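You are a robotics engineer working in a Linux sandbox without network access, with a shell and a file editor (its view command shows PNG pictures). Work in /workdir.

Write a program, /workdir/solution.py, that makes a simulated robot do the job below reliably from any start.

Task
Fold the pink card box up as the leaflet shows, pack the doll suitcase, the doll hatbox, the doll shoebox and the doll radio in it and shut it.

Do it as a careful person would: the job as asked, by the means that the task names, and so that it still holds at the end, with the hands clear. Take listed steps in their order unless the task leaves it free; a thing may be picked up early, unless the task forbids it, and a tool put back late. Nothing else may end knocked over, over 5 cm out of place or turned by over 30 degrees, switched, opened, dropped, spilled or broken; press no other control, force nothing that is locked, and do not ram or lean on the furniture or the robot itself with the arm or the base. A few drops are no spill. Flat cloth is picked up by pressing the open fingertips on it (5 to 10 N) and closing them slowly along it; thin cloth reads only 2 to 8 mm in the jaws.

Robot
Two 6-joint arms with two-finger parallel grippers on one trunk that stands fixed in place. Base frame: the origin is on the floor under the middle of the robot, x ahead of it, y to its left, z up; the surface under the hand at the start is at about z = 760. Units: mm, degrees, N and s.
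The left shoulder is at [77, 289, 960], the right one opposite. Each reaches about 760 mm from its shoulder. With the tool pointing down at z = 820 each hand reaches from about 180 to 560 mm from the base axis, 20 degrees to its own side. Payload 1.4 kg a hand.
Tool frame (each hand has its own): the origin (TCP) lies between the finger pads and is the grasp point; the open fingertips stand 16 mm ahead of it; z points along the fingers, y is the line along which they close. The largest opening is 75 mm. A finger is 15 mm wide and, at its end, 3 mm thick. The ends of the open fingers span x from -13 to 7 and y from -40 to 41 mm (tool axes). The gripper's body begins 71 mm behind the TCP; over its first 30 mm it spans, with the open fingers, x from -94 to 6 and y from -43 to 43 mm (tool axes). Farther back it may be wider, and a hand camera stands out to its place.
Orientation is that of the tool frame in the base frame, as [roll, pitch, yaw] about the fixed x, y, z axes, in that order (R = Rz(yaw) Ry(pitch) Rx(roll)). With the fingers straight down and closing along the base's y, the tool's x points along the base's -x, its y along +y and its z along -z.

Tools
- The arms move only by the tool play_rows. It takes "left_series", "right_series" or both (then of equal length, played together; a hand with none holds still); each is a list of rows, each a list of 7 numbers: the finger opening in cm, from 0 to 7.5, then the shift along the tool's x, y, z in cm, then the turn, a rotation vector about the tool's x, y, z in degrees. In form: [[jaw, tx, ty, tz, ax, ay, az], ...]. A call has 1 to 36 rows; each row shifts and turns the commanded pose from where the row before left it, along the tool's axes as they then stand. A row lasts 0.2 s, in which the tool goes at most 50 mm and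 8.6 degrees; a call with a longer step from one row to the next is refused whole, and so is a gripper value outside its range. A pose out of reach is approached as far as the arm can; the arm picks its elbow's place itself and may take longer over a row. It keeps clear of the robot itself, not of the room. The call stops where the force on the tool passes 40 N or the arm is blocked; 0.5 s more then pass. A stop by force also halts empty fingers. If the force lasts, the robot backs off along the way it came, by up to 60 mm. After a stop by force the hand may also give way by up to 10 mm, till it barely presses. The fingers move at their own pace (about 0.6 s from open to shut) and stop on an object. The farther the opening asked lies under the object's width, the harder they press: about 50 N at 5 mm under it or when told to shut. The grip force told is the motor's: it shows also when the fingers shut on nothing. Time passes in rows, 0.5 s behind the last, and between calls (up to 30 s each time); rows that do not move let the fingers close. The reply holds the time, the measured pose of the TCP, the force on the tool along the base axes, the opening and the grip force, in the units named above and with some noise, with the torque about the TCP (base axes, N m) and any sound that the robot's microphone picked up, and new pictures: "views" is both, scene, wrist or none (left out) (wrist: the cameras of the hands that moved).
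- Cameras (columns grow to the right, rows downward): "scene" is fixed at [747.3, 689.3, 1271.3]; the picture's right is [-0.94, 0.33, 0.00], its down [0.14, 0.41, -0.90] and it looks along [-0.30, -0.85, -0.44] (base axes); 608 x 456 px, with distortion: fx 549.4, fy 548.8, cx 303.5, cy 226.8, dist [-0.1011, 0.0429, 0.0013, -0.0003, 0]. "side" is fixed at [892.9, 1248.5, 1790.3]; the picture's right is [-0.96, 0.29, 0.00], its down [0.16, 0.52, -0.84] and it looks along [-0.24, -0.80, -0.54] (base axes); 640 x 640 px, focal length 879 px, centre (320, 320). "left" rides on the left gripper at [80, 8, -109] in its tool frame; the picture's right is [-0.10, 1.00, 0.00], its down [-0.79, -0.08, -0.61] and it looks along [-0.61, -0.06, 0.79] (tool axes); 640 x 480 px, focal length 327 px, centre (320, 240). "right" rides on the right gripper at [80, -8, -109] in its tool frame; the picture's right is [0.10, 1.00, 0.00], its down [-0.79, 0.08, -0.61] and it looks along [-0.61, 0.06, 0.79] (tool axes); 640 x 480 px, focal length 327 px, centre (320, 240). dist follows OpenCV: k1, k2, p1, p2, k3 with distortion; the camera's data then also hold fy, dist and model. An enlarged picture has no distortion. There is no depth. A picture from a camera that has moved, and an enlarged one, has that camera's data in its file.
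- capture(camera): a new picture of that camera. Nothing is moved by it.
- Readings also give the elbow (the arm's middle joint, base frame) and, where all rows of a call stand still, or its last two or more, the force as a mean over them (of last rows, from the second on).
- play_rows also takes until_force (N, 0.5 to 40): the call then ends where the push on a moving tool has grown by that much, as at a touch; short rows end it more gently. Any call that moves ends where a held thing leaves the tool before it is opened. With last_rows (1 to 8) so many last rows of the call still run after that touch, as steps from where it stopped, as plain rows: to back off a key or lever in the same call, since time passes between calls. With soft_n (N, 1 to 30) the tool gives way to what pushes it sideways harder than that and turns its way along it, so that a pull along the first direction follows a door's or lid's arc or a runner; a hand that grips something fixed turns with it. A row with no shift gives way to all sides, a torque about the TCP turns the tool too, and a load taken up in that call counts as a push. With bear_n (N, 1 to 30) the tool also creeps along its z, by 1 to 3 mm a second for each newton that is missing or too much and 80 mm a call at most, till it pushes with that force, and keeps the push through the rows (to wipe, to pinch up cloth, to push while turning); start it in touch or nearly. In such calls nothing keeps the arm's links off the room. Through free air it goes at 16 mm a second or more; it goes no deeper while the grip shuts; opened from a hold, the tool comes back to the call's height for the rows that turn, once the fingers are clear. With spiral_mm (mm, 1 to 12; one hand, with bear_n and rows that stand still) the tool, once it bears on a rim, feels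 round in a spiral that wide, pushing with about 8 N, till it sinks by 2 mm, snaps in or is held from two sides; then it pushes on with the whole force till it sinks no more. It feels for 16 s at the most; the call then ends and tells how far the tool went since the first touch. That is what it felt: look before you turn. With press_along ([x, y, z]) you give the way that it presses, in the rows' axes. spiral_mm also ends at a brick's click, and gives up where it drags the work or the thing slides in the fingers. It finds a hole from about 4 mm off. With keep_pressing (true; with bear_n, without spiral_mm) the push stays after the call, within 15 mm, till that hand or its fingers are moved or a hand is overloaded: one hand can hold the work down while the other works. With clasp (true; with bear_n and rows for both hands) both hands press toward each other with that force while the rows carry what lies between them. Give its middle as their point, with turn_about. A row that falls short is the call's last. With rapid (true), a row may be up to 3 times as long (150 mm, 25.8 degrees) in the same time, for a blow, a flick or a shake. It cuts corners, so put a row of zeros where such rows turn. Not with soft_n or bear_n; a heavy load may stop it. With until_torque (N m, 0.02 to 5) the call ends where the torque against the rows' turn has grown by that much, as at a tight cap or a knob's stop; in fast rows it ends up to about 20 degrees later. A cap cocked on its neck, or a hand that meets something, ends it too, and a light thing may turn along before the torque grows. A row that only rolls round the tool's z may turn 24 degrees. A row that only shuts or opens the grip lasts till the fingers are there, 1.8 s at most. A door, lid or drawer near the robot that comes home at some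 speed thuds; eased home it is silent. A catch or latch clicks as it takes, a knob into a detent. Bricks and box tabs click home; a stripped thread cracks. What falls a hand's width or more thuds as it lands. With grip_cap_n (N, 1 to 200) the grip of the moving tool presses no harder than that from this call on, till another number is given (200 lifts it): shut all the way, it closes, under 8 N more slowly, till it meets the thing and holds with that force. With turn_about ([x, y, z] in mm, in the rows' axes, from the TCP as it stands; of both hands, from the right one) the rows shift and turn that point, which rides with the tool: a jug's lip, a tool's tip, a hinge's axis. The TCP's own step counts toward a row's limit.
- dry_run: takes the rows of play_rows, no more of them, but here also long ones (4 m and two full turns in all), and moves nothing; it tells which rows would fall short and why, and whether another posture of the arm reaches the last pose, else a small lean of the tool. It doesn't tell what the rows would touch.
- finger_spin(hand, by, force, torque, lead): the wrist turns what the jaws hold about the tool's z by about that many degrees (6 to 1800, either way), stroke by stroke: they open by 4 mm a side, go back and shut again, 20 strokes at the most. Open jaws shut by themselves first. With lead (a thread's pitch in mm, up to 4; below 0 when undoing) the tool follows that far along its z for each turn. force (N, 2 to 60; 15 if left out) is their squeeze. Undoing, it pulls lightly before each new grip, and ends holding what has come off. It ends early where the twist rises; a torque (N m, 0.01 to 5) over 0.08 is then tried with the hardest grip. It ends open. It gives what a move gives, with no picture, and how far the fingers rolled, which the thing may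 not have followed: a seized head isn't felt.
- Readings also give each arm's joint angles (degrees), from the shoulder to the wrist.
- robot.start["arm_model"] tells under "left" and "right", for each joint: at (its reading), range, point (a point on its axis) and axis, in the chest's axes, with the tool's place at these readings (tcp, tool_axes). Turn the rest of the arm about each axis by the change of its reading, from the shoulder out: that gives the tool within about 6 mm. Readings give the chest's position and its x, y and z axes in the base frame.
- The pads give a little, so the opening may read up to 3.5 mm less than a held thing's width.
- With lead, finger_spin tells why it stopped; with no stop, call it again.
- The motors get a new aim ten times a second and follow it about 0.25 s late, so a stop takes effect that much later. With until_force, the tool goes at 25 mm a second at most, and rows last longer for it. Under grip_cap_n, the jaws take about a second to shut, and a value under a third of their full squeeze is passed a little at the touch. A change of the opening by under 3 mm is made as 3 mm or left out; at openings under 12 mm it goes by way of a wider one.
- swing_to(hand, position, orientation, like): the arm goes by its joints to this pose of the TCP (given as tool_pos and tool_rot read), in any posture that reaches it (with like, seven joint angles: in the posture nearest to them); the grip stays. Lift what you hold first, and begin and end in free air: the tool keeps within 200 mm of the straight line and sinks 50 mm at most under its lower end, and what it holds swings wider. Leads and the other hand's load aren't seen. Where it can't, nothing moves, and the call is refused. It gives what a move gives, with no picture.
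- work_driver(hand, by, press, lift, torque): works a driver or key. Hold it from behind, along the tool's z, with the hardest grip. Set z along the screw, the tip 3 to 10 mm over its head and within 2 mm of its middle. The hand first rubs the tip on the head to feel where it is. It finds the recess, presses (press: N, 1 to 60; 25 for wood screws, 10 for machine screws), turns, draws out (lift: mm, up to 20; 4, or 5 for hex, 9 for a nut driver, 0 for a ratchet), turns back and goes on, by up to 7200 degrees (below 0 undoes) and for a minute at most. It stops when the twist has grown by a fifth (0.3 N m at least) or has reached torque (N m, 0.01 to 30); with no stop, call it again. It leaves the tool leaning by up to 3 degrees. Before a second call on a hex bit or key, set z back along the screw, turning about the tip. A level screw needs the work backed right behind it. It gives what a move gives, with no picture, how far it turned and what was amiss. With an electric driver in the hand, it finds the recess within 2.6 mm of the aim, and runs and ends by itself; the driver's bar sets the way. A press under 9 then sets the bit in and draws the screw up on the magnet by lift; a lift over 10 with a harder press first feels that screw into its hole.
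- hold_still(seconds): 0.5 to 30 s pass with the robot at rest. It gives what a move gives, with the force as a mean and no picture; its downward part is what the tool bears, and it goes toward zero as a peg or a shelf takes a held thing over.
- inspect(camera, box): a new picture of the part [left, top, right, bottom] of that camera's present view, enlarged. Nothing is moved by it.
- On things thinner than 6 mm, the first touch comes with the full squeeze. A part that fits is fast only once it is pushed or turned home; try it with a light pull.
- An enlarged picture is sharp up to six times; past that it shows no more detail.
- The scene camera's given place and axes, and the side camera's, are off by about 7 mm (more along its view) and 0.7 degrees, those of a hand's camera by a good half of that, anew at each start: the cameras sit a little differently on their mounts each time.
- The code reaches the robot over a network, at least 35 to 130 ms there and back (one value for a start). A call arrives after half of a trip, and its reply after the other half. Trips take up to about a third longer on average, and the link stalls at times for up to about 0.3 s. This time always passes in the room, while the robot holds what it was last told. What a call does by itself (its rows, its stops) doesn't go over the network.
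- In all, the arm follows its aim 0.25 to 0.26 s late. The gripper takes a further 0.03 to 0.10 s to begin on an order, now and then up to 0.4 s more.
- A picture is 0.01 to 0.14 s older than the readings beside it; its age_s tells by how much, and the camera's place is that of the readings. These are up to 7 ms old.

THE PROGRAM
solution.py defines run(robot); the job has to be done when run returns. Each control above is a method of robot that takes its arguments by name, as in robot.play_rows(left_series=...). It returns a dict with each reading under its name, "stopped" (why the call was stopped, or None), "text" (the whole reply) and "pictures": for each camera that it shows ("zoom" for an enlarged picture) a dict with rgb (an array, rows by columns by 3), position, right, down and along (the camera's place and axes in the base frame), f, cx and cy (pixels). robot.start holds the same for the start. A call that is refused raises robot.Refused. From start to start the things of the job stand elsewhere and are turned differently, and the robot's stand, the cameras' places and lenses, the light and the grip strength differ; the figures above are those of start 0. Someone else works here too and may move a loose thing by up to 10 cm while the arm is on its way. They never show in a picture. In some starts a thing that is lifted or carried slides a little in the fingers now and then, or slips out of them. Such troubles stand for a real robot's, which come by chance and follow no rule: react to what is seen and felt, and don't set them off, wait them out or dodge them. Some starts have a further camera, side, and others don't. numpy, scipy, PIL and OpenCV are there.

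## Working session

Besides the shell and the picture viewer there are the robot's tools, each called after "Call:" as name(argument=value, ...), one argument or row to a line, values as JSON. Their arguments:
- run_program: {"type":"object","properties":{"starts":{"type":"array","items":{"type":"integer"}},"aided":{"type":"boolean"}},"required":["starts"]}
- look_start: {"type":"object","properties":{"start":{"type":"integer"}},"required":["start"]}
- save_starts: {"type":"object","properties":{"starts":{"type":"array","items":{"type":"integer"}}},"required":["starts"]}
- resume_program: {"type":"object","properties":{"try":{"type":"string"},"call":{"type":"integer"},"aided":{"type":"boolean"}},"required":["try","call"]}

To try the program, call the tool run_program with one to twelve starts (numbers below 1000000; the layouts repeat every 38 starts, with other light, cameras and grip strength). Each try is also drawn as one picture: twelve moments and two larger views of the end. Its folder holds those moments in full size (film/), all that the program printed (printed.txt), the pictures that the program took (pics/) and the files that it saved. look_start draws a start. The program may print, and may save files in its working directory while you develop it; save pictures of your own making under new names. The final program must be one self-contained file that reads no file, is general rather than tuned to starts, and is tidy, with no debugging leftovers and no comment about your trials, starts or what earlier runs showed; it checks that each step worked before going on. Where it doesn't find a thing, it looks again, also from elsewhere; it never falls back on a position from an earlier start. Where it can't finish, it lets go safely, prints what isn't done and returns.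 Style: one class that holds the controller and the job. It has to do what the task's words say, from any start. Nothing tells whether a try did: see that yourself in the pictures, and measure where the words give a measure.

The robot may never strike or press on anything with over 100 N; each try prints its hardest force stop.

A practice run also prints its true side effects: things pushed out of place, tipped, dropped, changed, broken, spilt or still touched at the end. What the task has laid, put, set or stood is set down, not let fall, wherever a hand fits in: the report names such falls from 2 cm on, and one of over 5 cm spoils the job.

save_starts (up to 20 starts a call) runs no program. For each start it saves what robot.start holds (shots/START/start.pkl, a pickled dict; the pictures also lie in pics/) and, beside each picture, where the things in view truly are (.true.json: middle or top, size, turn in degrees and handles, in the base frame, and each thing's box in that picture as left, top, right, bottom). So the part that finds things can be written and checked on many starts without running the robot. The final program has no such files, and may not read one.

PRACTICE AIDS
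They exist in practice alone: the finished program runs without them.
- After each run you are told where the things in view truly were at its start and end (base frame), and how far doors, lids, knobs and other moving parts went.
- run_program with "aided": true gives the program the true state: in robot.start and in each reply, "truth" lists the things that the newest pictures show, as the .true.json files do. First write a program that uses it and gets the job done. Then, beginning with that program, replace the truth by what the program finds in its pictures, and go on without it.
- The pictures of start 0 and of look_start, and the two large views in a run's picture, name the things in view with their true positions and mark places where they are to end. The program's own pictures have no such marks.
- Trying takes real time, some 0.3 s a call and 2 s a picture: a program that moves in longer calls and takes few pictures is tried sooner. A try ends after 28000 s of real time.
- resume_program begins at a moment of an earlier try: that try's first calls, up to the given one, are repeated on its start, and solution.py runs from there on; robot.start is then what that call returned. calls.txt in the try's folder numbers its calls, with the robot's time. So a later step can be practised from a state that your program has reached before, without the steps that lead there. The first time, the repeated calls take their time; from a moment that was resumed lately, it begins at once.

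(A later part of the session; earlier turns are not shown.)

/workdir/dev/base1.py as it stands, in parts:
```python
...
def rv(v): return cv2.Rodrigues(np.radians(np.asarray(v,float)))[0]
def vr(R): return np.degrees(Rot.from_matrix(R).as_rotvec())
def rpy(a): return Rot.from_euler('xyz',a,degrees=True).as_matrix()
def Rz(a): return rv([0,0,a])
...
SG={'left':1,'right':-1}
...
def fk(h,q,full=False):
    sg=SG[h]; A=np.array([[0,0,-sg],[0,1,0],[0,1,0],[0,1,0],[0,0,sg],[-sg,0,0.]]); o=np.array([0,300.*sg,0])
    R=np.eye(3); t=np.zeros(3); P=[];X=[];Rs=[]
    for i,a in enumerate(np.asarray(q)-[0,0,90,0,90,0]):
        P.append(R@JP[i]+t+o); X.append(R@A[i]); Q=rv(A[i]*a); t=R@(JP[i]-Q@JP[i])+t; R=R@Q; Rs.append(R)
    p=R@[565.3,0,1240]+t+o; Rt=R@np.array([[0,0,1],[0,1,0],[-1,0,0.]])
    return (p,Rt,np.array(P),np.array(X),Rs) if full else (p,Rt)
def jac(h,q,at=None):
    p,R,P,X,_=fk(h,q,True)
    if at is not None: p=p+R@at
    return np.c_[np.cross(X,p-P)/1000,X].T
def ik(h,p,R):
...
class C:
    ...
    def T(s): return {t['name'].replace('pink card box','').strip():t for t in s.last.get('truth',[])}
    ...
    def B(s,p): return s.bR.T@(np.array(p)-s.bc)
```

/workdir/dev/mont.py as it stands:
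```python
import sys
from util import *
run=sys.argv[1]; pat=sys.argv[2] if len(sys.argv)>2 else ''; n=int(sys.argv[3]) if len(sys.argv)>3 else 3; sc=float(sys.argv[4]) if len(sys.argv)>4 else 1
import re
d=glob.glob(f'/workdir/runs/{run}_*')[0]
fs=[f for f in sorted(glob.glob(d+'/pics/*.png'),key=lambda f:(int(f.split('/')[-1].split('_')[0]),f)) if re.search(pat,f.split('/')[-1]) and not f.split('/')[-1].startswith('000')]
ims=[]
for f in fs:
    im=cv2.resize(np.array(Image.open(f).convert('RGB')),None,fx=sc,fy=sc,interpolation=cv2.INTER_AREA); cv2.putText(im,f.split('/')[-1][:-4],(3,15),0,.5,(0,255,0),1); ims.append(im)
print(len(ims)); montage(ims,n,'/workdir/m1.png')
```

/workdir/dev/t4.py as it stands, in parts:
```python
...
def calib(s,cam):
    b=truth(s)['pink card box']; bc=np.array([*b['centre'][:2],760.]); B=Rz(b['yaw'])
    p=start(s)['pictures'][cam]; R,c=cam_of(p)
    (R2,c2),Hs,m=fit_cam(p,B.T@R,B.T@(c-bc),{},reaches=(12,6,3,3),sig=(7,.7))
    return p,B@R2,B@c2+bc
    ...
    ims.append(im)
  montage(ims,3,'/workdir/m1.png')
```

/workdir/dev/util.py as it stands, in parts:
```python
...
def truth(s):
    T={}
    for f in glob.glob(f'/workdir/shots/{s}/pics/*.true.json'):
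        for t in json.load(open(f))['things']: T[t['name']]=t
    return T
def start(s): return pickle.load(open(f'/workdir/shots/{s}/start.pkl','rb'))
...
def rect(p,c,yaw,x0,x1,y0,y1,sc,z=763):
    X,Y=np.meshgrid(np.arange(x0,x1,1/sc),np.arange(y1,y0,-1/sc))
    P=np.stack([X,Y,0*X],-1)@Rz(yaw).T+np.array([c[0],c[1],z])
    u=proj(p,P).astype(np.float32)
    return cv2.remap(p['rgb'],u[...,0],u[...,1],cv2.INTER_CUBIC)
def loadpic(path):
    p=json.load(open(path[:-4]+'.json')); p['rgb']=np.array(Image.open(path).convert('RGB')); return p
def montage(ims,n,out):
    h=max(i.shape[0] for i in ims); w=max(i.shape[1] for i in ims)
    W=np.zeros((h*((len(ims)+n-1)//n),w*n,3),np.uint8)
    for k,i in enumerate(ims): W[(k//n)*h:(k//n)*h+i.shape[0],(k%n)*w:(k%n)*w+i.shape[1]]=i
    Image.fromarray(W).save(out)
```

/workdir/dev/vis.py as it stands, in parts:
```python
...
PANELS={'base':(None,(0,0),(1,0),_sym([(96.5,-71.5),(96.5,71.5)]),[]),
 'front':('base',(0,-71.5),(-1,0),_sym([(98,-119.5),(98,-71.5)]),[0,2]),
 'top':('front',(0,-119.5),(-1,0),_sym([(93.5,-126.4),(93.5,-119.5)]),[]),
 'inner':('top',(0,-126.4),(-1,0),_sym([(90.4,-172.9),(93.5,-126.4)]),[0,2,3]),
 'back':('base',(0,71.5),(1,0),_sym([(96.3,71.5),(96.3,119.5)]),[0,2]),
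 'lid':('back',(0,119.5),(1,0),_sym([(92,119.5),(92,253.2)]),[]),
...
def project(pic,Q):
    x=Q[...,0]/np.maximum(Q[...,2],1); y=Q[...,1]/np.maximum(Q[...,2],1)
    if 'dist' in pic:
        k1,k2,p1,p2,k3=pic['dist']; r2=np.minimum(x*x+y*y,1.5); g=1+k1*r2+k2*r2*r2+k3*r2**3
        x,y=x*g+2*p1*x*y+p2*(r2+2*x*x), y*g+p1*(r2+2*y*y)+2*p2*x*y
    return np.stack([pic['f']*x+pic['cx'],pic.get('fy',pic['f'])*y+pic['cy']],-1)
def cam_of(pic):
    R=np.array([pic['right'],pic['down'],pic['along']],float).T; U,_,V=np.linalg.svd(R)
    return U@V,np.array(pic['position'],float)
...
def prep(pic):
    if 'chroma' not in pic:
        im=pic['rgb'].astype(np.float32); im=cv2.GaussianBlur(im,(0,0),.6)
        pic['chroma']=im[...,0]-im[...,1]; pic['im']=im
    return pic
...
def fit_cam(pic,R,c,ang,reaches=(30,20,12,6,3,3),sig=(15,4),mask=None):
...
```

```bash
cd /workdir/dev; cat > t6.py <<'EOF'
import sys
from util import glob,montage,truth
from vis import *
from base1 import *
from scipy.optimize import least_squares
def coarse(pic,R,c,ang):
    prep(pic); best=None
    for a in [(0,0,0)]+[(x,y,0) for x in (-3,0,3) for y in (-3,0,3) if x or y]:
        o=fit_cam(pic,rv(a)@R,c,ang,reaches=(20,10,5,3))
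        if o is None: continue
        n=(abs(o[2]['r'])<.7).sum()
        if best is None or n>best[0]: best=(n,o)
    return best[1] if best else None
for run in sys.argv[1:]:
    s=int(run.split('start')[1]); log=pickle.load(open(f'/workdir/runs/{run}/log.pkl','rb'))
    b=truth(s)['pink card box']; bc=np.array([*b['centre'][:2],760.]); B=Rz(b['yaw'])
    D=[]
    for e in log:
        r=e['r']; h=e['h']
        if h in r.get('pictures',{}):
            p=r['pictures'][h]; R,c=cam_of(p); o=coarse(p,B.T@R,B.T@(c-bc),{})
            if o is None: continue
            (R2,c2),Hs,m=o; R2=B@R2; c2=B@c2+bc
            Rt=rpy(r[h+'_tool_rot']); pt=np.array(r[h+'_tool_pos'])
            qc=ik(h,*e['cmd'][h])[0]; q=ik(h,pt,Rt)[0]
            D.append(dict(h=h,q=q,qc=qc,R=R2,c=c2,H=Hs,B=B,mount=(Rt.T@R,Rt.T@(c-pt)),F=np.r_[r[h+'_contact_force'],r[h+'_ft_torque']],n=(abs(m['r'])<.7).sum(),Rn=R,cn=c))
            Rtt=R2@D[-1]['mount'][0].T; ptt=c2-Rtt@D[-1]['mount'][1]
            print(h[0],q,'cmd-q',qc-q,'dq',ik(h,ptt,Rtt)[0]-q,'dp',ptt-pt,D[-1]['n'],np.sqrt(np.diag(np.linalg.inv(Hs)))[:3].max().round(1))
    pickle.dump(D,open(f'cal_{run}.pkl','wb'))
EOF
python3 t6.py 009_start25 009_start34 > o.txt; head -45 o.txt
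```

```text
l [44.6 44.8 84.6 38.8 68.4 85. ] cmd-q [ 0.3  0.5 -0.  -0.7 -0.1  0.5] dq [ 1.3 -2.1  0.2  1.6  3.4  0.3] dp [-3.9  0.9  8.8] 240 0.3
l [ 57.5  38.8  81.3  59.   94.9 -72.8] cmd-q [ 0.1 -1.   0.1  0.   0.4 -0.6] dq [ 0.3 -0.4 -2.5  3.4  3.2 -0.4] dp [ 5.8  3.7 16.6] 169 0.7
l [35.7 42.7 71.5 51.4 73.1 94.2] cmd-q [-0.3  0.5 -0.3  0.1 -0.4  0.1] dq [ 1.8 -1.6 -0.6  1.9  3.6  0.6] dp [-6.6 -3.  10.2] 224 0.7
l [ 55.7  42.5  75.6  64.1 100.7 -54.1] cmd-q [ 0.1 -0.4  0.6 -0.2  0.6 -0.5] dq [ 0.6 -0.8 -1.6  2.9  3.  -0. ] dp [ 2.7  3.5 17.2] 233 0.5
l [ 52.5  40.3  93.2  16.9  85.8 -48.7] cmd-q [-0.3 -1.   0.7 -0.6 -0.2  0.1] dq [ 0.3 -2.5  2.3  0.9  2.8 -1.1] dp [-1.8 12.7  8.1] 213 0.3
l [ 51.8  40.2  93.6  16.1  85.8 -48.8] cmd-q [ 0.3 -0.9  0.3  0.1 -0.2  0.2] dq [-0.  -2.5  2.3  0.9  2.8 -1.1] dp [-0.  14.5  8.2] 227 0.3
l [ 53.2  40.2  80.6  59.3  87.4 -76.4] cmd-q [ 0.3 -0.1 -0.4  0.1  0.3 -0.2] dq [-0.1 -0.4 -2.4  3.3  3.  -0.7] dp [ 7.5  5.7 14.8] 160 0.7
l [ 45.2  36.9 108.2  -2.5  87.9  99. ] cmd-q [-0.1 -1.1  0.8 -0.6 -0.   0.5] dq [ 2.3 -2.5  1.5  1.3  4.2  0.5] dp [-10.5  -0.7   7.4] 169 0.5
l [39.7 38.1 75.2 42.8 79.9 69.9] cmd-q [-0.1  0.4  0.   0.  -0.3 -0.2] dq [ 1.9 -2.5  1.5  0.8  3.7  0.6] dp [-10.4   0.2   8. ] 246 0.7
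l [57.9 43.8 60.5 66.1 88.5 64.4] cmd-q [-0.1  0.4 -0.2  0.3  0.2 -0.5] dq [ 1.9 -1.  -0.8  1.9  3.4  1. ] dp [-7.6  0.4  8.9] 314 0.6
l [49.8 63.5 40.4 75.9 89.2 95.5] cmd-q [-0.1  1.2 -1.1  0.8  0.1  0.4] dq [ 2.   1.2 -5.   3.9  3.3  0.9] dp [-5.7 -5.8  9.6] 207 0.4
l [49.4 64.8 38.3 77.6 89.  96.1] cmd-q [ 0.4 -0.   1.  -0.9  0.3 -0.2] dq [ 1.6  1.8 -6.2  4.4  3.2  0.9] dp [-2.8 -4.8 10. ] 205 0.4
l [18.  57.7 57.1 59.1 36.7 47.4] cmd-q [-0.2 -0.5 -0.7  0.9 -0.4 -0.7] dq [ 0.1 -2.9  2.8  0.3  2.8 -0.7] dp [-6.5  5.1  4. ] 226 0.8
l [  43.4   60.3   42.8   69.6   62.2 -103.8] cmd-q [ 0.1  0.4 -0.1  0.2  0.1 -0.6] dq [-0.5  2.1 -6.2  5.1  3.2 -1.5] dp [10.7  9.5  6.9] 194 0.6
l [ 42.6  14.6 117.5  12.7  87.1 -58.8] cmd-q [-0.3 -1.   0.7 -0.4  0.2  0.2] dq [ 0.1 -2.9  1.3  2.2  2.4 -1.1] dp [-4.1 13.3  9.7] 352 0.4
l [ 61.4  38.7  91.4  28.2  92.7 -55.3] cmd-q [-0.   0.9 -0.6  0.1  0.2 -0. ] dq [ 0.2 -2.3  1.2  1.8  2.9 -1. ] dp [ 1.9 11.4 12.5] 179 0.8
l [ 57.2  38.5  71.   61.1 109.6 -16.7] cmd-q [-0.3 -1.   0.2  0.1  0.3  0.2] dq [ 1.7 -1.8  0.6  2.   3.   0.4] dp [-8.6  4.2 13.7] 311 0.8
l [ 57.2  38.5  70.5  61.5 109.7 -16.7] cmd-q [-0.3 -1.   0.6 -0.3  0.3  0.3] dq [ 1.7 -1.8  0.5  2.   3.   0.5] dp [-8.   3.8 14.2] 311 0.8
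l [34.6 60.  50.8 58.6 82.4 64.4] cmd-q [-0.3  0.8 -0.6 -0.2 -0.6  0.3] dq [ 1.7 -2.5  1.7  0.8  3.2  0.6] dp [-8.8 -2.  10.4] 168 0.9
l [ 41.   54.3  51.1  69.9  91.6 111.1] cmd-q [ 0.2 -0.8 -0.1  0.3  0.2  0.2] dq [ 2.   1.3 -5.   4.   3.5  1.1] dp [-3.8 -6.9  9.1] 165 1.0
l [ 41.9  20.7 112.   21.1  62.1 -43.7] cmd-q [ 0.1 -0.7  0.4 -0.2 -0.4 -0.3] dq [-0.5 -2.2  1.1  2.   2.7 -1.7] dp [ 1.5 14.9  4.1] 268 0.4
l [ 70.5  37.8  98.6  22.5 129.5 -83.4] cmd-q [ 0.1  0.6 -0.2 -0.3  0.4 -0.2] dq [ 1.3 -1.5 -0.6  3.8  3.5  0.8] dp [-5.8  4.3 18.4] 336 0.5
l [30.1 62.6 33.2 78.3 69.  89.2] cmd-q [-0.2 -0.4  1.7 -0.9 -0.6  0.4] dq [ 1.5 -0.2 -3.3  3.   3.3  0.5] dp [-5.5 -3.6 10.7] 219 0.9
l [30.2 62.3 35.3 77.1 68.2 89.9] cmd-q [-0.3 -0.1 -0.3  0.3  0.2 -0.3] dq [ 1.5 -0.2 -2.9  2.8  3.2  0.6] dp [-5.4 -3.7  9.6] 209 0.9
l [ 44.6  50.8  56.8  74.4  90.8 -12.3] cmd-q [ 0.  -0.8  0.1 -0.1  0.1 -0.6] dq [ 0.8 -1.5 -0.5  2.2  2.8  0.2] dp [-2.2  4.9 14.7] 284 0.6
l [ 51.6  53.1  56.6  72.8  88.8 109.6] cmd-q [ 0.2  0.9 -0.6  0.2 -0.2  0.4] dq [ 1.7  1.2 -5.   3.7  3.4  0.9] dp [-1.  -5.8  9.9] 174 0.5
l [ 60.5  40.4  94.7   1.5 107.4 -48.7] cmd-q [ 0.2 -0.9  0.   0.1  0.3 -0.3] dq [ 0.1 -2.5  2.4  1.1  2.2 -1. ] dp [-2.6 14.3  8. ] 150 2.0
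l [ 62.9  50.4  62.3  71.4  96.2 -93.3] cmd-q [ 0.2  0.6 -0.3 -0.  -0.3 -0.4] dq [ 0.2  1.6 -5.7  4.8  3.2 -0.4] dp [ 9.1 -1.  16.2] 157 1.0
l [ 68.2  58.2  59.2  53.  132.3 -12.6] cmd-q [ 0.1  0.6  0.2 -0.1  0.3  0.4] dq [ 1.5 -1.8  1.8  1.7  3.   1.1] dp [-9.5  4.8 12.9] 206 0.6
l [ 68.2  58.6  58.7  54.  133.1 -12. ] cmd-q [ 0.1  0.2  0.7 -1.1 -0.4 -0.2] dq [ 1.5 -1.8  1.7  1.7  3.1  1.1] dp [-9.6  4.5 13.4] 204 0.6
l [46.7 53.6 48.3 76.9 67.4 86.9] cmd-q [-0.2 -1.  -0.4  0.5 -0.4  0.3] dq [ 1.4  0.1 -3.3  2.8  3.4  0.5] dp [-3.7 -2.   8. ] 327 0.5
l [31.4 61.5 58.8 31.  62.1 85.6] cmd-q [-0.1  0.5  1.3 -1.  -0.4  0.2] dq [ 1.3 -3.2  2.9  0.3  3.6  0.3] dp [-7.4 -0.8  7.9] 123 1.6
l [45.7 50.  60.2 52.4 71.5 -0.4] cmd-q [ 0.2 -1.2  0.2  0.2  0.2 -0.4] dq [ 0.4 -2.9  3.2  0.1  3.1 -0.5] dp [-3.2 11.2  5.6] 237 0.6
l [50.6 42.3 70.1 64.4 96.8 -2.1] cmd-q [ 0.1 -0.8  0.3  0.4  0.2 -0.2] dq [ 1.2 -1.8  0.5  1.8  2.9  0.4] dp [-4.7  5.1 12.9] 307 0.6
l [39.5 50.8 51.8 73.3 69.5 96.4] cmd-q [-0.2  0.6 -0.3  0.4 -0.4  0.2] dq [ 1.5 -0.  -3.2  2.9  3.4  0.5] dp [-3.9 -3.   9. ] 283 0.8
l [39.  50.8 51.7 73.7 69.3 96.8] cmd-q [ 0.3  0.6 -0.1  0.  -0.2 -0.2] dq [ 1.3 -0.  -3.5  2.9  3.5  0.6] dp [-1.5 -1.7 10. ] 260 0.9
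l [ 36.5  30.1 109.5  31.   67.3  76.5] cmd-q [-0.   0.7  0.2 -0.2 -0.5  0. ] dq [ 0.7  1.5 -2.8  3.6  3.3 -2. ] dp [ 1.5  3.8 -5.4] 173 0.3
l [  49.1   48.9   50.2   76.5   87.  -108.3] cmd-q [ 0.2  0.8 -0.3  0.2  0.2 -0.3] dq [-0.2  5.3 -9.6  6.7  3.3 -2.5] dp [10.6  3.5  0.7] 237 0.8
l [ 49.6  22.1 106.2  49.4  94.5 -81.8] cmd-q [ 0.1 -0.5  0.2 -0.1  0.5  0.4] dq [-0.5  2.2 -3.1  3.   3.3 -3. ] dp [12.1  5.2  2.9] 167 0.8
l [ 56.5  47.9  73.8  44.6  76.4 -62.6] cmd-q [ 0.2  0.7  0.1 -0.7 -0.4  0.5] dq [-0.7  2.4 -3.9  4.3  3.  -3.1] dp [13.1  9.6 -3. ] 132 1.0
l [ 68.5  55.1  43.9  76.5 124.6   8. ] cmd-q [ 0.3  0.6 -0.2  0.3  0.8  0.6] dq [-0.2  1.2 -1.7  2.2  3.1 -2.8] dp [8.6 8.3 5.2] 201 0.7
l [ 68.4  55.6  43.1  76.7 125.7   8.6] cmd-q [ 0.3  0.1  0.6  0.1 -0.3 -0. ] dq [-0.2  1.1 -1.5  2.1  3.2 -2.8] dp [8.6 8.3 5.1] 200 0.8
l [29.2 50.8 60.5 74.6 83.  24.6] cmd-q [-0.1 -1.3  0.9 -0.5 -0.3  0.4] dq [ 0.9  2.6 -4.6  4.2  3.3 -1.7] dp [0.7 4.6 0.3] 163 0.8
l [ 57.8  48.5  64.3  76.9 115.6  78.5] cmd-q [ 0.1 -1.2  1.  -0.2  0.6  0. ] dq [ 0.4  2.3 -3.5  3.   3.2 -2.1] dp [5.2 4.3 1.5] 195 0.9
l [47.5 43.7 65.8 69.8 89.6 27.3] cmd-q [-0.1 -1.1  0.8 -0.6 -0.3 -0.3] dq [ 0.5  2.  -3.1  3.5  3.4 -2.1] dp [ 3.3  7.7 -0.6] 257 0.7
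```

```bash
cd /workdir/dev; cat > t7.py <<'EOF'
import sys
from base1 import *
from scipy.optimize import least_squares
def grav(h,q):
    p,R,P,X,_=fk(h,q,True)
    M=[(1.24,(P[1]+P[2])/2),(.85,(P[2]+P[3])/2),(.46,(P[3]+P[4])/2),(.35,P[4]+R[:,2]*30),(.6,p-44*R[:,0]-95*R[:,2])]
    return np.array([sum(m*np.cross((c-P[i])/1000,[0,0,-9.81])@X[i] for j,(m,c) in enumerate(M) if j+1>=i) for i in range(6)])
def run(D,mode):
    h=D[0]['h']
    for d in D: d['g']=grav(h,d['q'])
    def res(x,raw=False):
        out=[]
        for d in D:
            dq=x[:6].copy()
            if 'c' in mode: dq+=x[15:21]*d['g']
            if 'b' in mode: dq+=x[21:27]*np.tanh(d['g']/.05)
            if 'f' in mode: dq+=x[27:33]*(d['qc']-d['q'])
            if 's' in mode: dq+=x[33:39]*np.radians(d['q']-[45,45,70,50,90,0])
            p,R=fk(h,d['q']+dq); Rc=R@rv(x[9:12])@d['mount'][0]; c=p+R@(d['mount'][1]+x[6:9])
            Z=Rz(x[14]); c=Z@(c-[380,-80,0])+[380,-80,0]+[x[12],x[13],0]; Rc=Z@Rc
            e=np.r_[d['B'].T@(c-d['c']),d['B'].T@vr(Rc@d['R'].T)]
            C=np.linalg.inv(d['H'])*.25+np.diag([.2,.2,.2,.03,.03,.03])**2
            if raw:
                tip=d['R']@Rc.T@(p+16*R[:,2]-(p+R@(d['mount'][1]+x[6:9])))+d['c']; out.append(np.r_[Z@(p+16*R[:,2]-[380,-80,0])+[380,-80,0]+[x[12],x[13],0]-tip,e[3:]])
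            else: out.append(np.linalg.solve(np.linalg.cholesky(C),e))
        if raw: return np.array(out)
        return np.r_[np.concatenate(out),x/np.r_[[3]*6,[3]*3,[.4]*3,.5,.5,.3,[3]*6,[1]*6,[1]*6,[1]*6]]
    r=least_squares(res,np.zeros(39),loss='soft_l1'); x=r.x; E=res(x,True)
    np.set_printoptions(precision=2)
    print(mode,'cost',round(r.cost),'rms',E.std(0),'\n  off',x[:6],'mount',x[6:12],'box',x[12:15],*[f'\n  {k} {x[15+6*i:21+6*i]}' for i,k in enumerate('cbfs') if k in mode])
for f in sys.argv[1:]:
    D=pickle.load(open(f,'rb'))
    for h in SG:
        d=[x for x in D if x['h']==h]
        if len(d)>8:
            print(f,h,len(d))
            for mode in ('','c','cb','cbfs'): run(d,mode)
EOF
python3 t7.py cal_009*.pkl
```

```text
cal_009_start25.pkl left 36
 cost 552 rms [1.22 1.   0.96 0.17 0.1  0.24] 
  off [ 0.68 -0.09  0.46 -0.04  3.08 -0.75] mount [  7.87   0.06 -13.63   0.33   0.01  -0.01] box [ 0.41 -3.26  0.4 ]
c cost 530 rms [1.21 1.01 0.96 0.13 0.11 0.25] 
  off [ 0.72 -0.34  1.01  0.01  3.08 -0.75] mount [  7.89  -0.02 -13.16   0.32   0.02  -0.01] box [ 0.4  -2.7   0.43] 
  c [ 0.    0.03 -0.16  0.33 -0.05  0.  ]
cb cost 519 rms [1.17 1.03 0.95 0.13 0.1  0.25] 
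  off [ 0.72 -0.26  1.02  0.01  3.08 -0.75] mount [  7.91  -0.06 -13.16   0.32   0.02   0.  ] box [ 0.4  -2.64  0.42] 
  c [-0.    0.03 -0.2   0.19 -0.14  0.  ] 
  b [ 0.   -0.03  0.11  0.1   0.02  0.  ]
cbfs cost 330 rms [0.82 0.69 0.89 0.13 0.11 0.17] 
  off [ 0.83 -1.02  1.21 -0.09  3.09 -0.83] mount [  7.92   0.08 -13.65   0.35  -0.05  -0.01] box [ 0.36 -1.54  0.59] 
  c [-0.    0.14 -0.31  0.9   1.55 -0.  ] 
  b [ 0.   -0.11  0.13  0.05 -0.01 -0.  ] 
  f [-0.62 -0.06 -0.11 -0.09 -0.07 -0.35] 
  s [-0.14 -0.41  0.25  0.56  0.75  0.03]
cal_009_start34.pkl left 36
 cost 473 rms [1.07 1.09 0.62 0.14 0.15 0.17] 
  off [ 0.58  0.29 -0.07  2.16  3.24 -1.66] mount [ 3.97  0.99 -1.09  0.07  0.05  0.01] box [ 8.68 -5.98 -0.29]
c cost 432 rms [1.08 1.   0.64 0.13 0.15 0.17] 
  off [ 0.58 -0.37  0.18  2.2   3.24 -1.67] mount [3.69 0.9  0.29 0.06 0.11 0.01] box [ 8.89 -6.28 -0.28] 
  c [ 0.    0.04 -0.03  0.54  0.37  0.  ]
cb cost 411 rms [1.02 0.94 0.64 0.13 0.14 0.17] 
  off [ 0.59 -0.31  0.06  2.18  3.23 -1.66] mount [3.79 0.91 0.32 0.06 0.09 0.01] box [ 8.98 -6.32 -0.28] 
  c [ 0.    0.04 -0.    0.28 -0.39 -0.  ] 
  b [ 0.   -0.03  0.01  0.13  0.15  0.  ]
cbfs cost 255 rms [0.79 0.54 0.52 0.09 0.12 0.09] 
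  off [ 0.6  -0.22  0.12  2.03  3.27 -1.64] mount [ 3.78  1.09 -1.02  0.1   0.03  0.  ] box [ 8.65 -5.65 -0.29] 
  c [ 0.    0.05 -0.04  0.25  3.36  0.  ] 
  b [ 0.   -0.02  0.01  0.13  0.04  0.  ] 
  f [-0.59 -0.07 -0.02 -0.09 -0.22 -0.11] 
  s [-0.19 -0.37 -0.17 -0.03  1.76 -0.02]
```

```bash
cd /workdir/dev; cat > t8.py <<'EOF'
from t4 import *
from util import rect
ims=[]
for s in range(38):
    p,R,c=calib(s,'side'); p=dict(p,right=R[:,0],down=R[:,1],along=R[:,2],position=c)
    sc=.27
    im=rect(p,[0,0],-90,-450,650,0,950,sc,760).copy()
    im=(255*(im/255.)**.8).astype(np.uint8)
    def px(P): return (int((-P[1]+450)*sc),int((950-P[0])*sc))
    cv2.circle(im,px([60,300]),4,(255,0,0),-1); cv2.circle(im,px([60,-300]),4,(0,255,0),-1)
    cv2.line(im,px([165,420]),px([165,-420]),(255,255,0)); cv2.drawMarker(im,px([400,-100]),(0,0,255),cv2.MARKER_CROSS,8)
    cv2.putText(im,str(s),(3,15),0,.6,(255,255,0),2)
    ims.append(im)
montage(ims,7,'/workdir/m1.png')
import pickle,base1
D=pickle.load(open('cal_009_start25.pkl','rb'))+pickle.load(open('cal_009_start34.pkl','rb'))
T=np.array([base1.jac(d['h'],d['q']).T@d['F'] for d in D]); E=np.radians([d['qc']-d['q'] for d in D])
print('K',(T*E).sum(0)/(E*E).sum(0),'fric deg',np.round(np.percentile(abs(np.degrees(E)),85,axis=0),2).tolist())
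EOF
python3 t8.py
```

```text
K [-20.6  10.2 -16.4 -17.4  -1.2  -5.1] fric deg [0.3, 0.97, 0.71, 0.68, 0.51, 0.47]
```

View /workdir/m1.png

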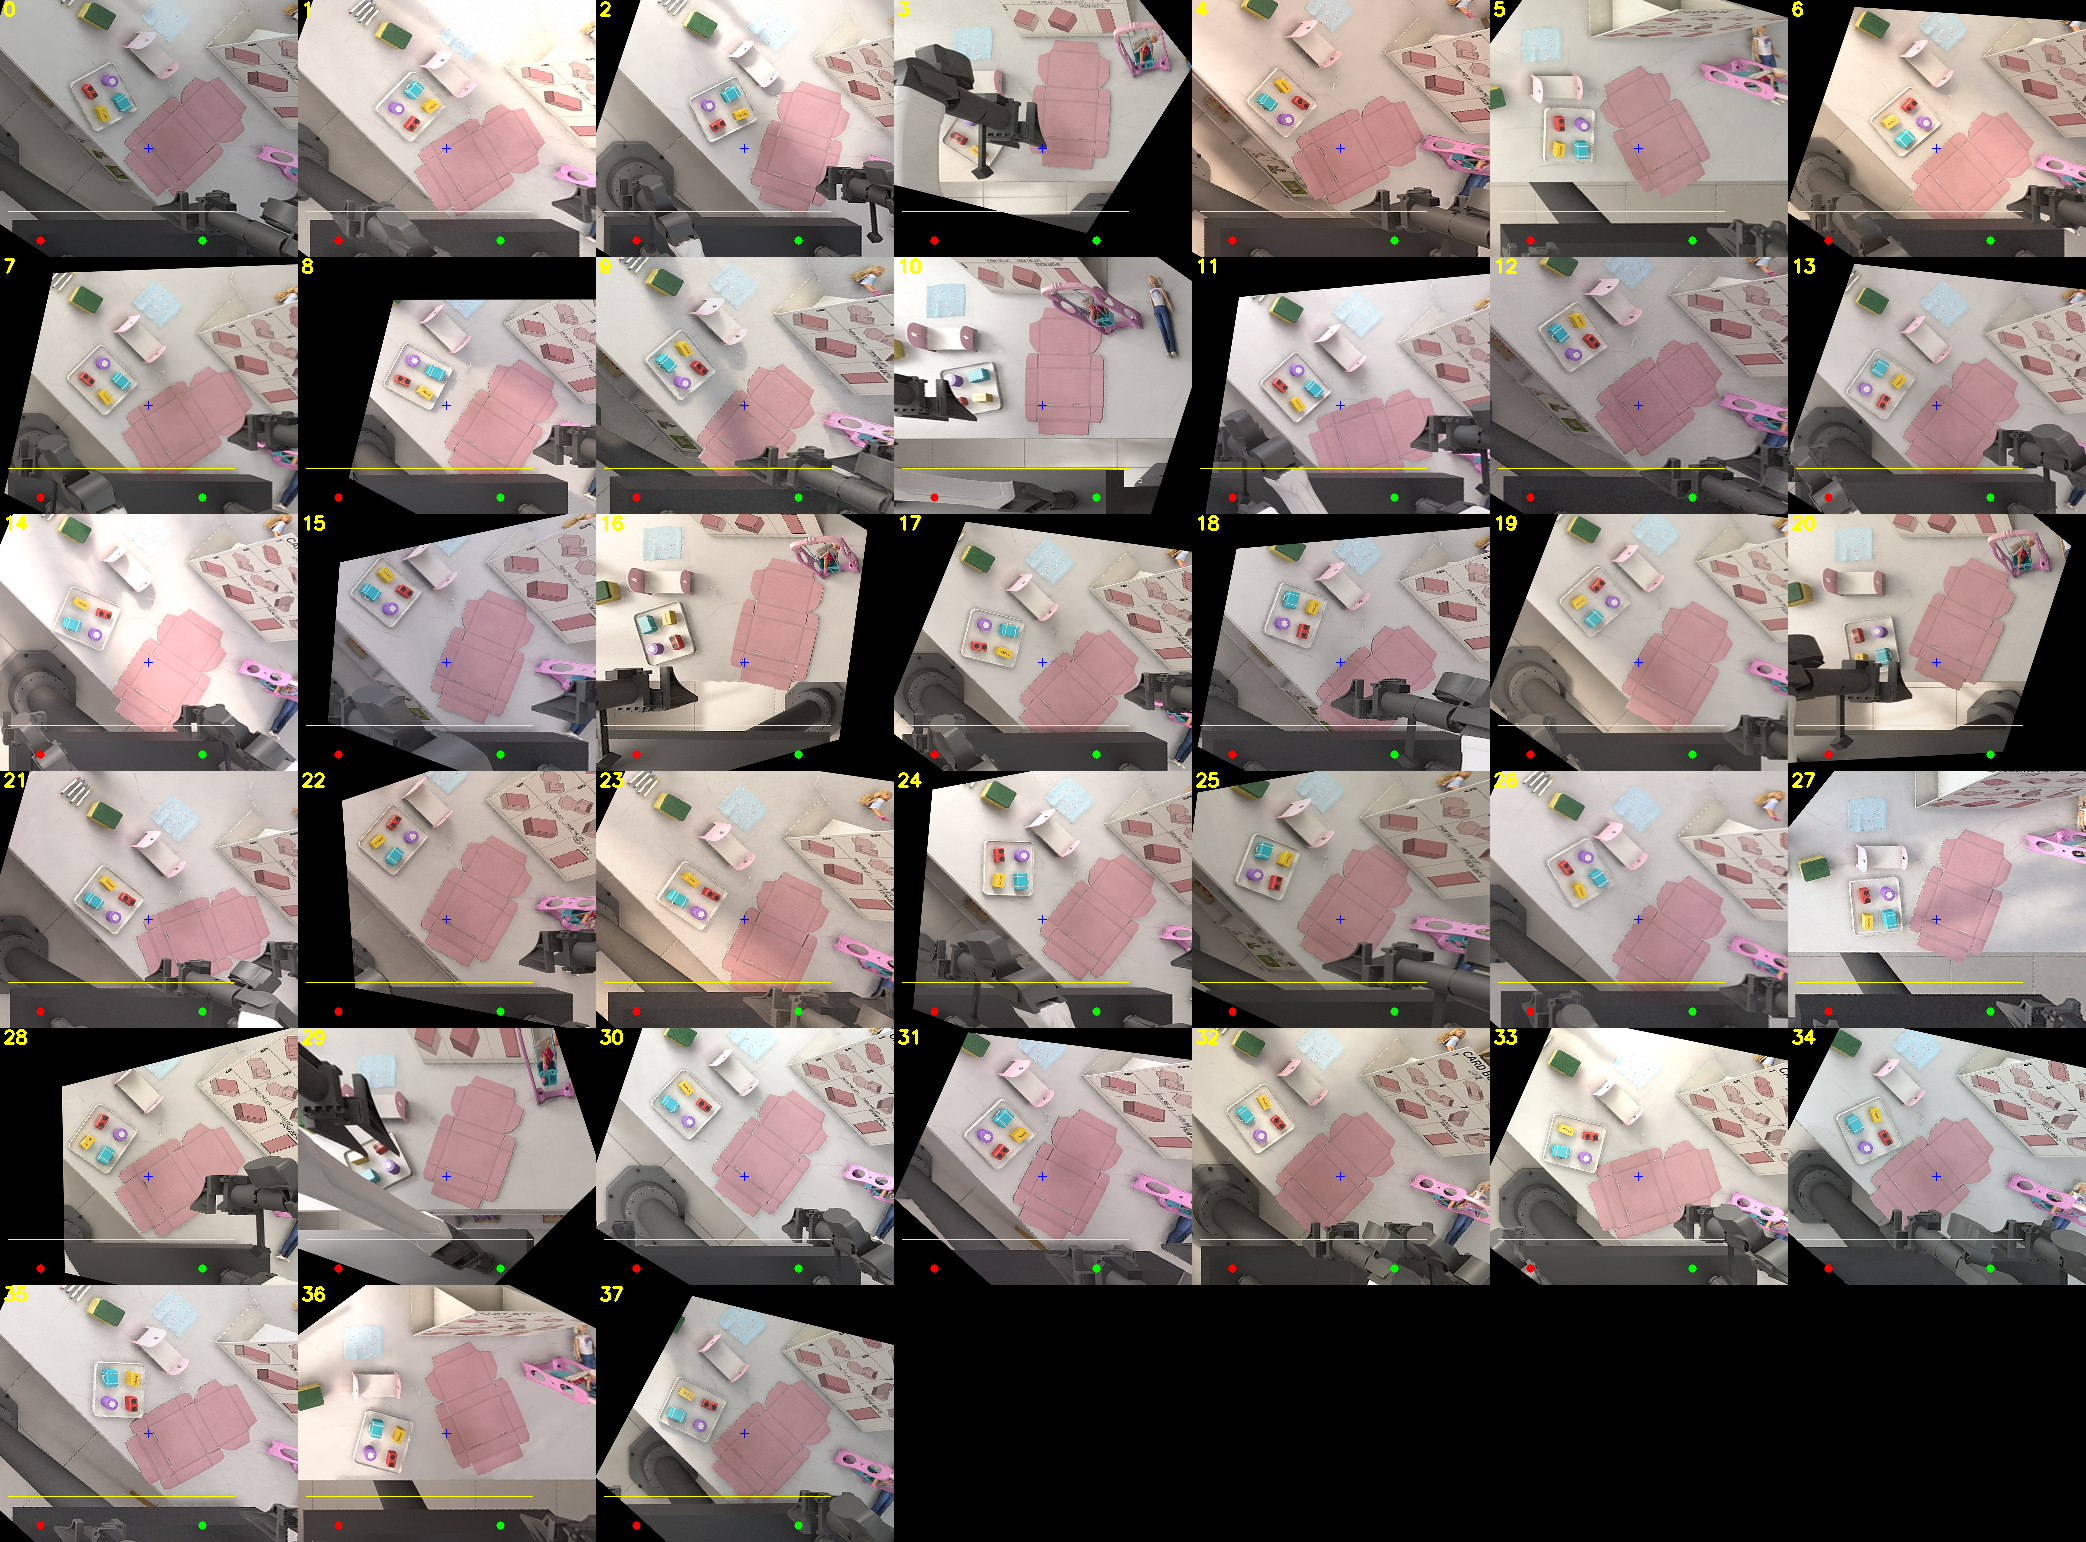

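```bash
cd /workdir
cd dev; cat > t9.py <<'EOF'
from util import start,montage
from vis import *
from base1 import rpy
np.set_printoptions(precision=2,suppress=True,linewidth=200)
ims=[];M={'left':[],'right':[]}
for s in range(38):
    d=start(s)
    for h in ('left','right'):
        p=d['pictures'][h]; R,c=cam_of(p); Rt=rpy(d[h+'_tool_rot']); M[h].append(np.r_[Rt.T@(c-d[h+'_tool_pos']),(Rt.T@R).T.ravel(),p['f'],d[h+'_grip_width']])
        if s<12: ims.append(cv2.resize(p['rgb'][160:260,190:450],None,fx=1.5,fy=1.5))
for h in M: print(np.mean(M[h],0).round(4).tolist(),np.std(M[h],0))
montage(ims,4,'/workdir/m1.png')
EOF
python3 t9.py
```

```text
[79.9872, 7.7606, -108.7335, -0.0979, 0.9952, 0.0003, -0.7869, -0.0772, -0.6122, -0.6093, -0.0602, 0.7907, 327.4, 75.0132] [0.86 0.65 0.71 0.   0.   0.   0.   0.   0.   0.   0.   0.   0.   0.07]
[80.1586, -7.8841, -110.0263, 0.0972, 0.9953, 0.0004, -0.787, 0.0771, -0.6122, -0.6093, 0.0592, 0.7907, 327.4, 75.0132] [0.61 0.62 0.15 0.   0.   0.   0.   0.   0.   0.   0.   0.   0.   0.07]
```

View /workdir/m1.png

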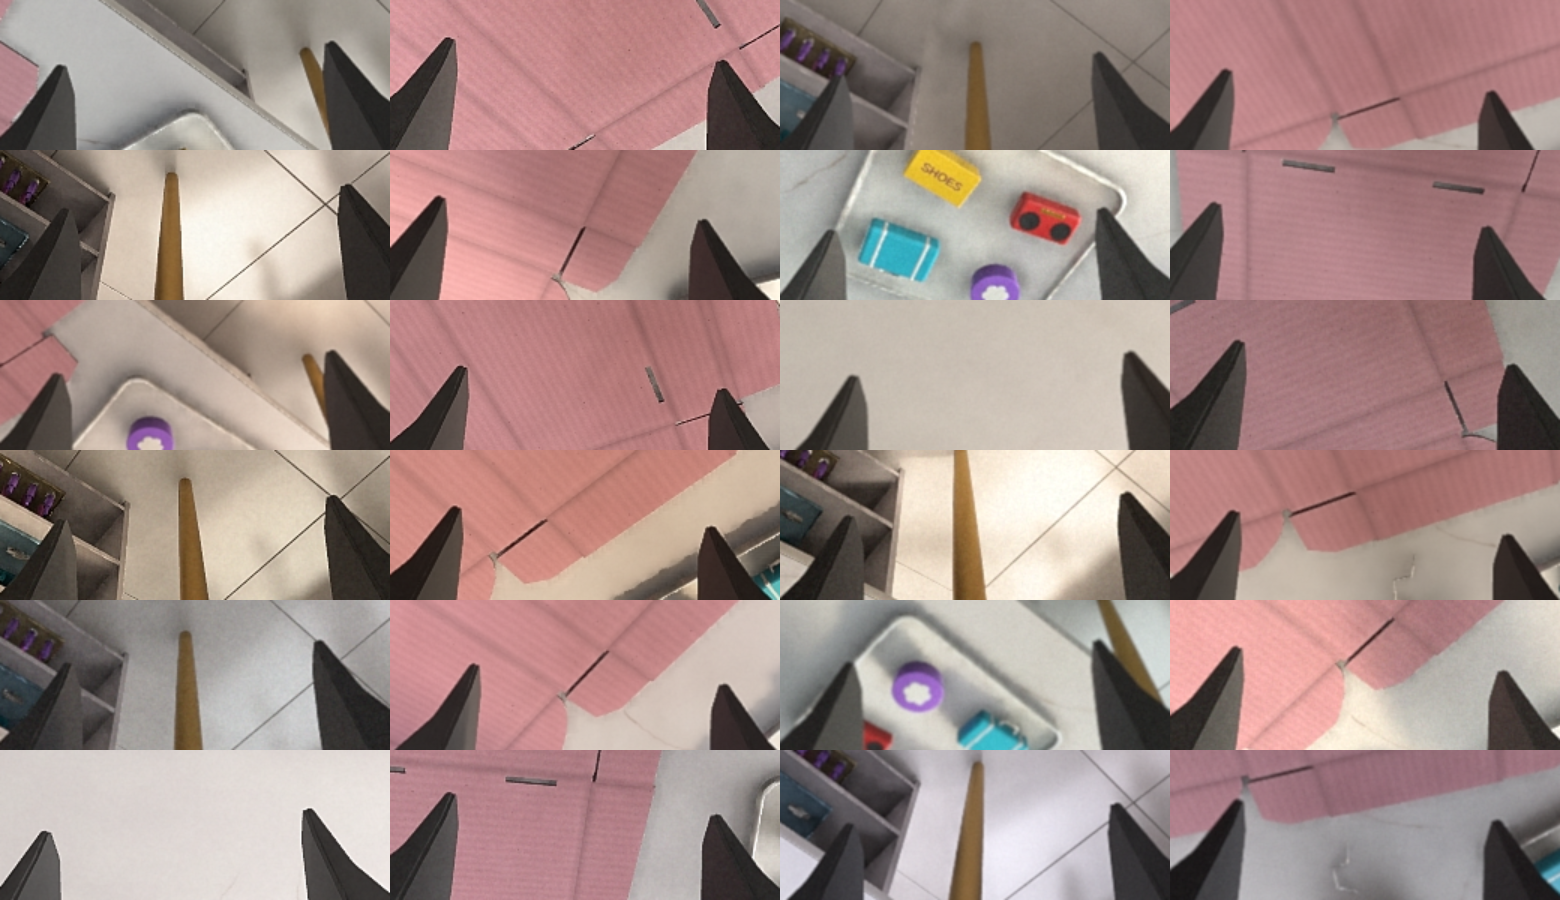

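```bash
cd /workdir/dev; cat > t10.py <<'EOF'
from util import start,montage
from vis import *
from base1 import rpy,pickle
np.set_printoptions(precision=2,suppress=True,linewidth=200)
MOUNT={h:(np.array([[-.0976*g,.9952,0],[-.787,-.0772*g,-.6122],[-.6093,-.0597*g,.7907]]).T,np.array([80,7.8*g,-109.4])) for h,g in (('left',1),('right',-1))}
def apex(pic,u,r):
    Z=4; x0,y0=int(u[0]-r),int(u[1]-r)
    g=pic['rgb'][y0:y0+int(2.4*r),x0:x0+2*r].max(2).astype(np.float32)
    g=cv2.GaussianBlur(cv2.resize(g,None,fx=Z,fy=Z,interpolation=cv2.INTER_CUBIC),(0,0),2)
    lo,hi=np.percentile(g,2),np.percentile(g,60); thr=(lo+hi)/2
    for it in range(2):
        m=cv2.morphologyEx((g<thr).astype(np.uint8),cv2.MORPH_OPEN,np.ones((9,9),np.uint8))
        n,lab,st,_=cv2.connectedComponentsWithStats(m); k=[i for i in range(1,n) if (lab[-1]==i).any()]
        if not k: return None
        k=max(k,key=lambda i:st[i,4]); ys,xs=np.nonzero(lab==k); top=ys.min()
        if top<12: return None
        xm=xs[ys<top+3*Z].mean(); j=int(xm)
        thr=(g[top+3*Z:top+5*Z,j].mean()+np.median(g[max(0,top-5*Z):top-2*Z,max(0,j-8):j+8]))/2
    return np.array([x0+(xm+.5)/Z-.5,y0+top/Z-.5])
out={h:[] for h in MOUNT}
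for s in range(38):
    d=start(s)
    for h in MOUNT:
        p=d['pictures'][h]; R,c=MOUNT[h]
        U=[apex(p,project(p,((np.array([3,y,16])-c)@R)[None])[0],30) for y in (-39,39)]
        if any(u is None for u in U): continue
        D=[R@np.r_[(u+.5-[320,240])/p['f'],1] for u in U]
        t=np.linalg.lstsq(np.c_[-D[0],D[1]],[0,77.6,0],rcond=None)[0]
        X=[c+t[0]*D[0],c+t[1]*D[1]]; out[h].append(np.r_[s,(X[0]+X[1])/2,X[1]-X[0]])
for h in out:
    A=np.array(out[h]); A=A[abs(A[:,[4,6]]).max(1)<1.5]; print(h,len(A),A.mean(0),np.median(A,0),A.std(0),((A[:,1:4]-A[:,1:4].mean(0))@MOUNT[h][0]).std(0)); print(A[np.isin(A[:,0],(10,25,34))])
log=pickle.load(open('/workdir/runs/009_start25/log.pkl','rb'))
for e in [e for e in log if 'left' in e['r'].get('pictures',{})][:10]:
    r=e['r']; R,c=cam_of(r['pictures']['left']); Rt=rpy(r['left_tool_rot']); print(Rt.T@(c-r['left_tool_pos']),vr(Rt.T@R@MOUNT['left'][0].T),np.array(r['left_tool_pos']),r['left_grip_width'])
EOF
python3 t10.py
```

```text
left 24 [18.67  7.34 -0.69 13.31 -0.19 77.6  -0.11] [20.5   6.97 -0.62 13.09 -0.06 77.6  -0.04] [11.44  4.51  2.93  5.84  0.47  0.01  0.27] [3.   2.36 6.96]
[[10.    4.69 -5.47 12.96  0.09 77.6   0.06]
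 [25.    2.32  1.07 22.62  0.24 77.6   0.14]
 [34.    2.84 -0.61 13.7  -0.02 77.6  -0.01]]
right 34 [18.53  6.86  0.07 13.09 -0.06 77.6  -0.04] [18.5   7.74 -0.18 12.89 -0.11 77.6  -0.07] [11.08  3.93  2.15  2.94  0.26  0.    0.15] [2.05 2.84 4.04]
[[10.    8.44 -0.74 14.9   0.18 77.6   0.1 ]
 [25.    1.19 -0.2  12.37  0.06 77.6   0.04]
 [34.   11.04  2.18 11.32  0.17 77.6   0.1 ]]
[  76.37    7.51 -105.1 ] [ 0.02 -0.05  0.  ] [ 325.5 -104.9  829.5] 75.1
[  77.36    7.87 -104.54] [-0.02  0.03  0.07] [331.9 -22.5 858.4] 0.0
[  76.09    6.94 -104.92] [ 0.01 -0.02  0.07] [417.6 -68.  895.4] 0.0
[  77.03    8.28 -104.49] [-0.08  0.04  0.08] [344.2   0.1 862.5] 0.0
[  77.29    7.87 -104.6 ] [-0.05 -0.03  0.03] [383.5 -87.6 811.2] 0.0
[  77.09    7.75 -104.64] [-0.04  0.07  0.02] [388.3 -84.2 811.1] 0.0
[  77.37    7.95 -104.88] [-0.07  0.01 -0.  ] [340.5 -15.6 845.8] 0.0
[  75.95    7.22 -104.61] [-0.    0.05  0.01] [ 390.1 -102.9  819.3] 0.0
[  76.37    7.26 -104.58] [-0.01 -0.06  0.02] [409.3 -80.1 909.6] 0.0
[  76.04    7.54 -104.73] [-0.01 -0.    0.02] [ 275.6 -126.9  908.8] 0.0
```

```bash
cd /workdir/dev; cat > t11.py <<'EOF'
from util import start,montage,loadpic
from vis import *
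from base1 import rpy,pickle
np.set_printoptions(precision=1,suppress=True,linewidth=200)
for h in ('left','right'):
  for s in (0,1,3,4,5,10,25,34):
    r=start(s); R,c=cam_of(r['pictures'][h]); Rt=rpy(r[h+'_tool_rot']); print(s,Rt.T@(c-r[h+'_tool_pos']),end=' ')
  print()
for run in ('009_start25','009_start34'):
  log=pickle.load(open(f'/workdir/runs/{run}/log.pkl','rb'))
  for e in [e for e in log if 'left' in e['r'].get('pictures',{})][:7]:
    r=e['r']; R,c=cam_of(r['pictures']['left']); Rt=rpy(r['left_tool_rot']); d=c-r['left_tool_pos']-Rt@[80,7.8,-109.4]; print(Rt.T@d,d,np.array(r['left_tool_pos']),np.array(r['left_tool_rot']),r['left_joint angles'],r['pictures']['left']['f'])
p=loadpic('/workdir/runs/005_start10/pics/001_right.png'); R,c=cam_of(p); print(rpy([-179.9,.2,179.9]).T@(c-[395.7,-249.3,903.4]))
EOF
python3 t11.py
```

```text
0 [  81.     7.7 -109.1] 1 [  79.6    7.5 -108.8] 3 [  79.6    8.3 -109. ] 4 [  79.5    8.7 -108.7] 5 [  79.6    7.4 -109.1] 10 [  80.8    7.7 -108.7] 25 [  76.3    7.8 -104.8] 34 [  80.5    8.7 -108.9] 
0 [  80.    -6.9 -110.1] 1 [  80.1   -8.7 -110.2] 3 [  79.4   -8.1 -109.7] 4 [  79.4   -8.1 -109.9] 5 [  80.2   -8.8 -110.3] 10 [  80.5   -6.9 -110. ] 25 [  79.9   -8.6 -110. ] 34 [  79.8   -7.2 -110. ] 
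[-3.6 -0.3  4.3] [ 2.4  0.1 -5.1] [ 325.5 -104.9  829.5] [-165.5  -19.9 -144.4] [44.6, 44.7, 0.0, 84.7, 38.7, 68.5, 85.1] 327.4
[-2.6  0.1  4.9] [-1.3 -1.9 -5. ] [331.9 -22.5 858.4] [177.7  -4.4  49.8] [57.5, 38.8, 0.0, 81.4, 59.0, 94.9, -72.9] 327.4
[-3.9 -0.9  4.5] [ 3.   0.9 -5.1] [417.6 -68.  895.4] [-166.2  -17.4 -125.8] [35.7, 42.8, 0.0, 71.4, 51.5, 73.1, 94.1] 327.4
[-3.   0.5  4.9] [ 0.1 -2.2 -5.3] [344.2   0.1 862.5] [175.5 -10.   70.4] [55.7, 42.5, 0.0, 75.6, 64.1, 100.8, -54.1] 327.4
[-2.7  0.1  4.8] [ 0.5 -4.5 -3.1] [383.5 -87.6 811.2] [159.2  22.   73.6] [52.5, 40.3, 0.0, 93.3, 16.8, 85.8, -48.7] 327.4
[-2.9 -0.   4.8] [ 0.4 -4.7 -3. ] [388.3 -84.2 811.1] [158.8  22.2  74. ] [51.9, 40.2, 0.0, 93.6, 16.1, 85.9, -48.8] 327.4
[-2.6  0.2  4.5] [-1.7 -2.2 -4.4] [340.5 -15.6 845.8] [-179.3    2.5   50.5] [53.2, 40.2, 0.0, 80.6, 59.3, 87.4, -76.3] 327.4
[-0.1  0.8  0.2] [-0.4  0.6 -0.4] [304.7 -10.3 831. ] [-164.8  -19.4 -144.5] [36.5, 30.1, 0.0, 109.5, 31.1, 67.3, 76.5] 327.4
[ 0.2 -0.4  0.3] [-0.   0.4 -0.4] [414.3 -58.5 914.1] [174.8   1.4  22.4] [49.1, 48.9, 0.0, 50.0, 76.5, 87.1, -108.3] 327.4
[ 0.2 -0.6  0.7] [-0.2  0.6 -0.7] [330.9  69.  863. ] [177.2  -4.1  48.8] [49.6, 22.1, 0.0, 106.3, 49.4, 94.5, -81.8] 327.4
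[ 0.5 -0.7 -0. ] [-0.3  0.8 -0.2] [ 332.  -112.8  817.2] [173.6  18.2  58.2] [56.5, 47.8, 0.0, 73.8, 44.7, 76.4, -62.6] 327.4
[ 0.7 -0.5  0.2] [-0.6  0.5 -0.5] [312.4 -96.  914.5] [146.2   8.9 118.2] [68.5, 55.2, 0.0, 43.9, 76.6, 124.6, 8.0] 327.4
[ 0.9 -0.1  0.1] [-0.4  0.7 -0.3] [315.5 -96.6 915.9] [145.2   9.6 118.7] [68.4, 55.7, 0.0, 42.9, 76.9, 125.7, 8.7] 327.4
[0.2 0.8 0.3] [-0.2  0.8 -0.3] [399.8  66.1 862.7] [-176.1   -8.2  175.5] [29.2, 50.8, 0.0, 60.4, 74.7, 83.0, 24.6] 327.4
[  80.5   -7.  -110.2]
```

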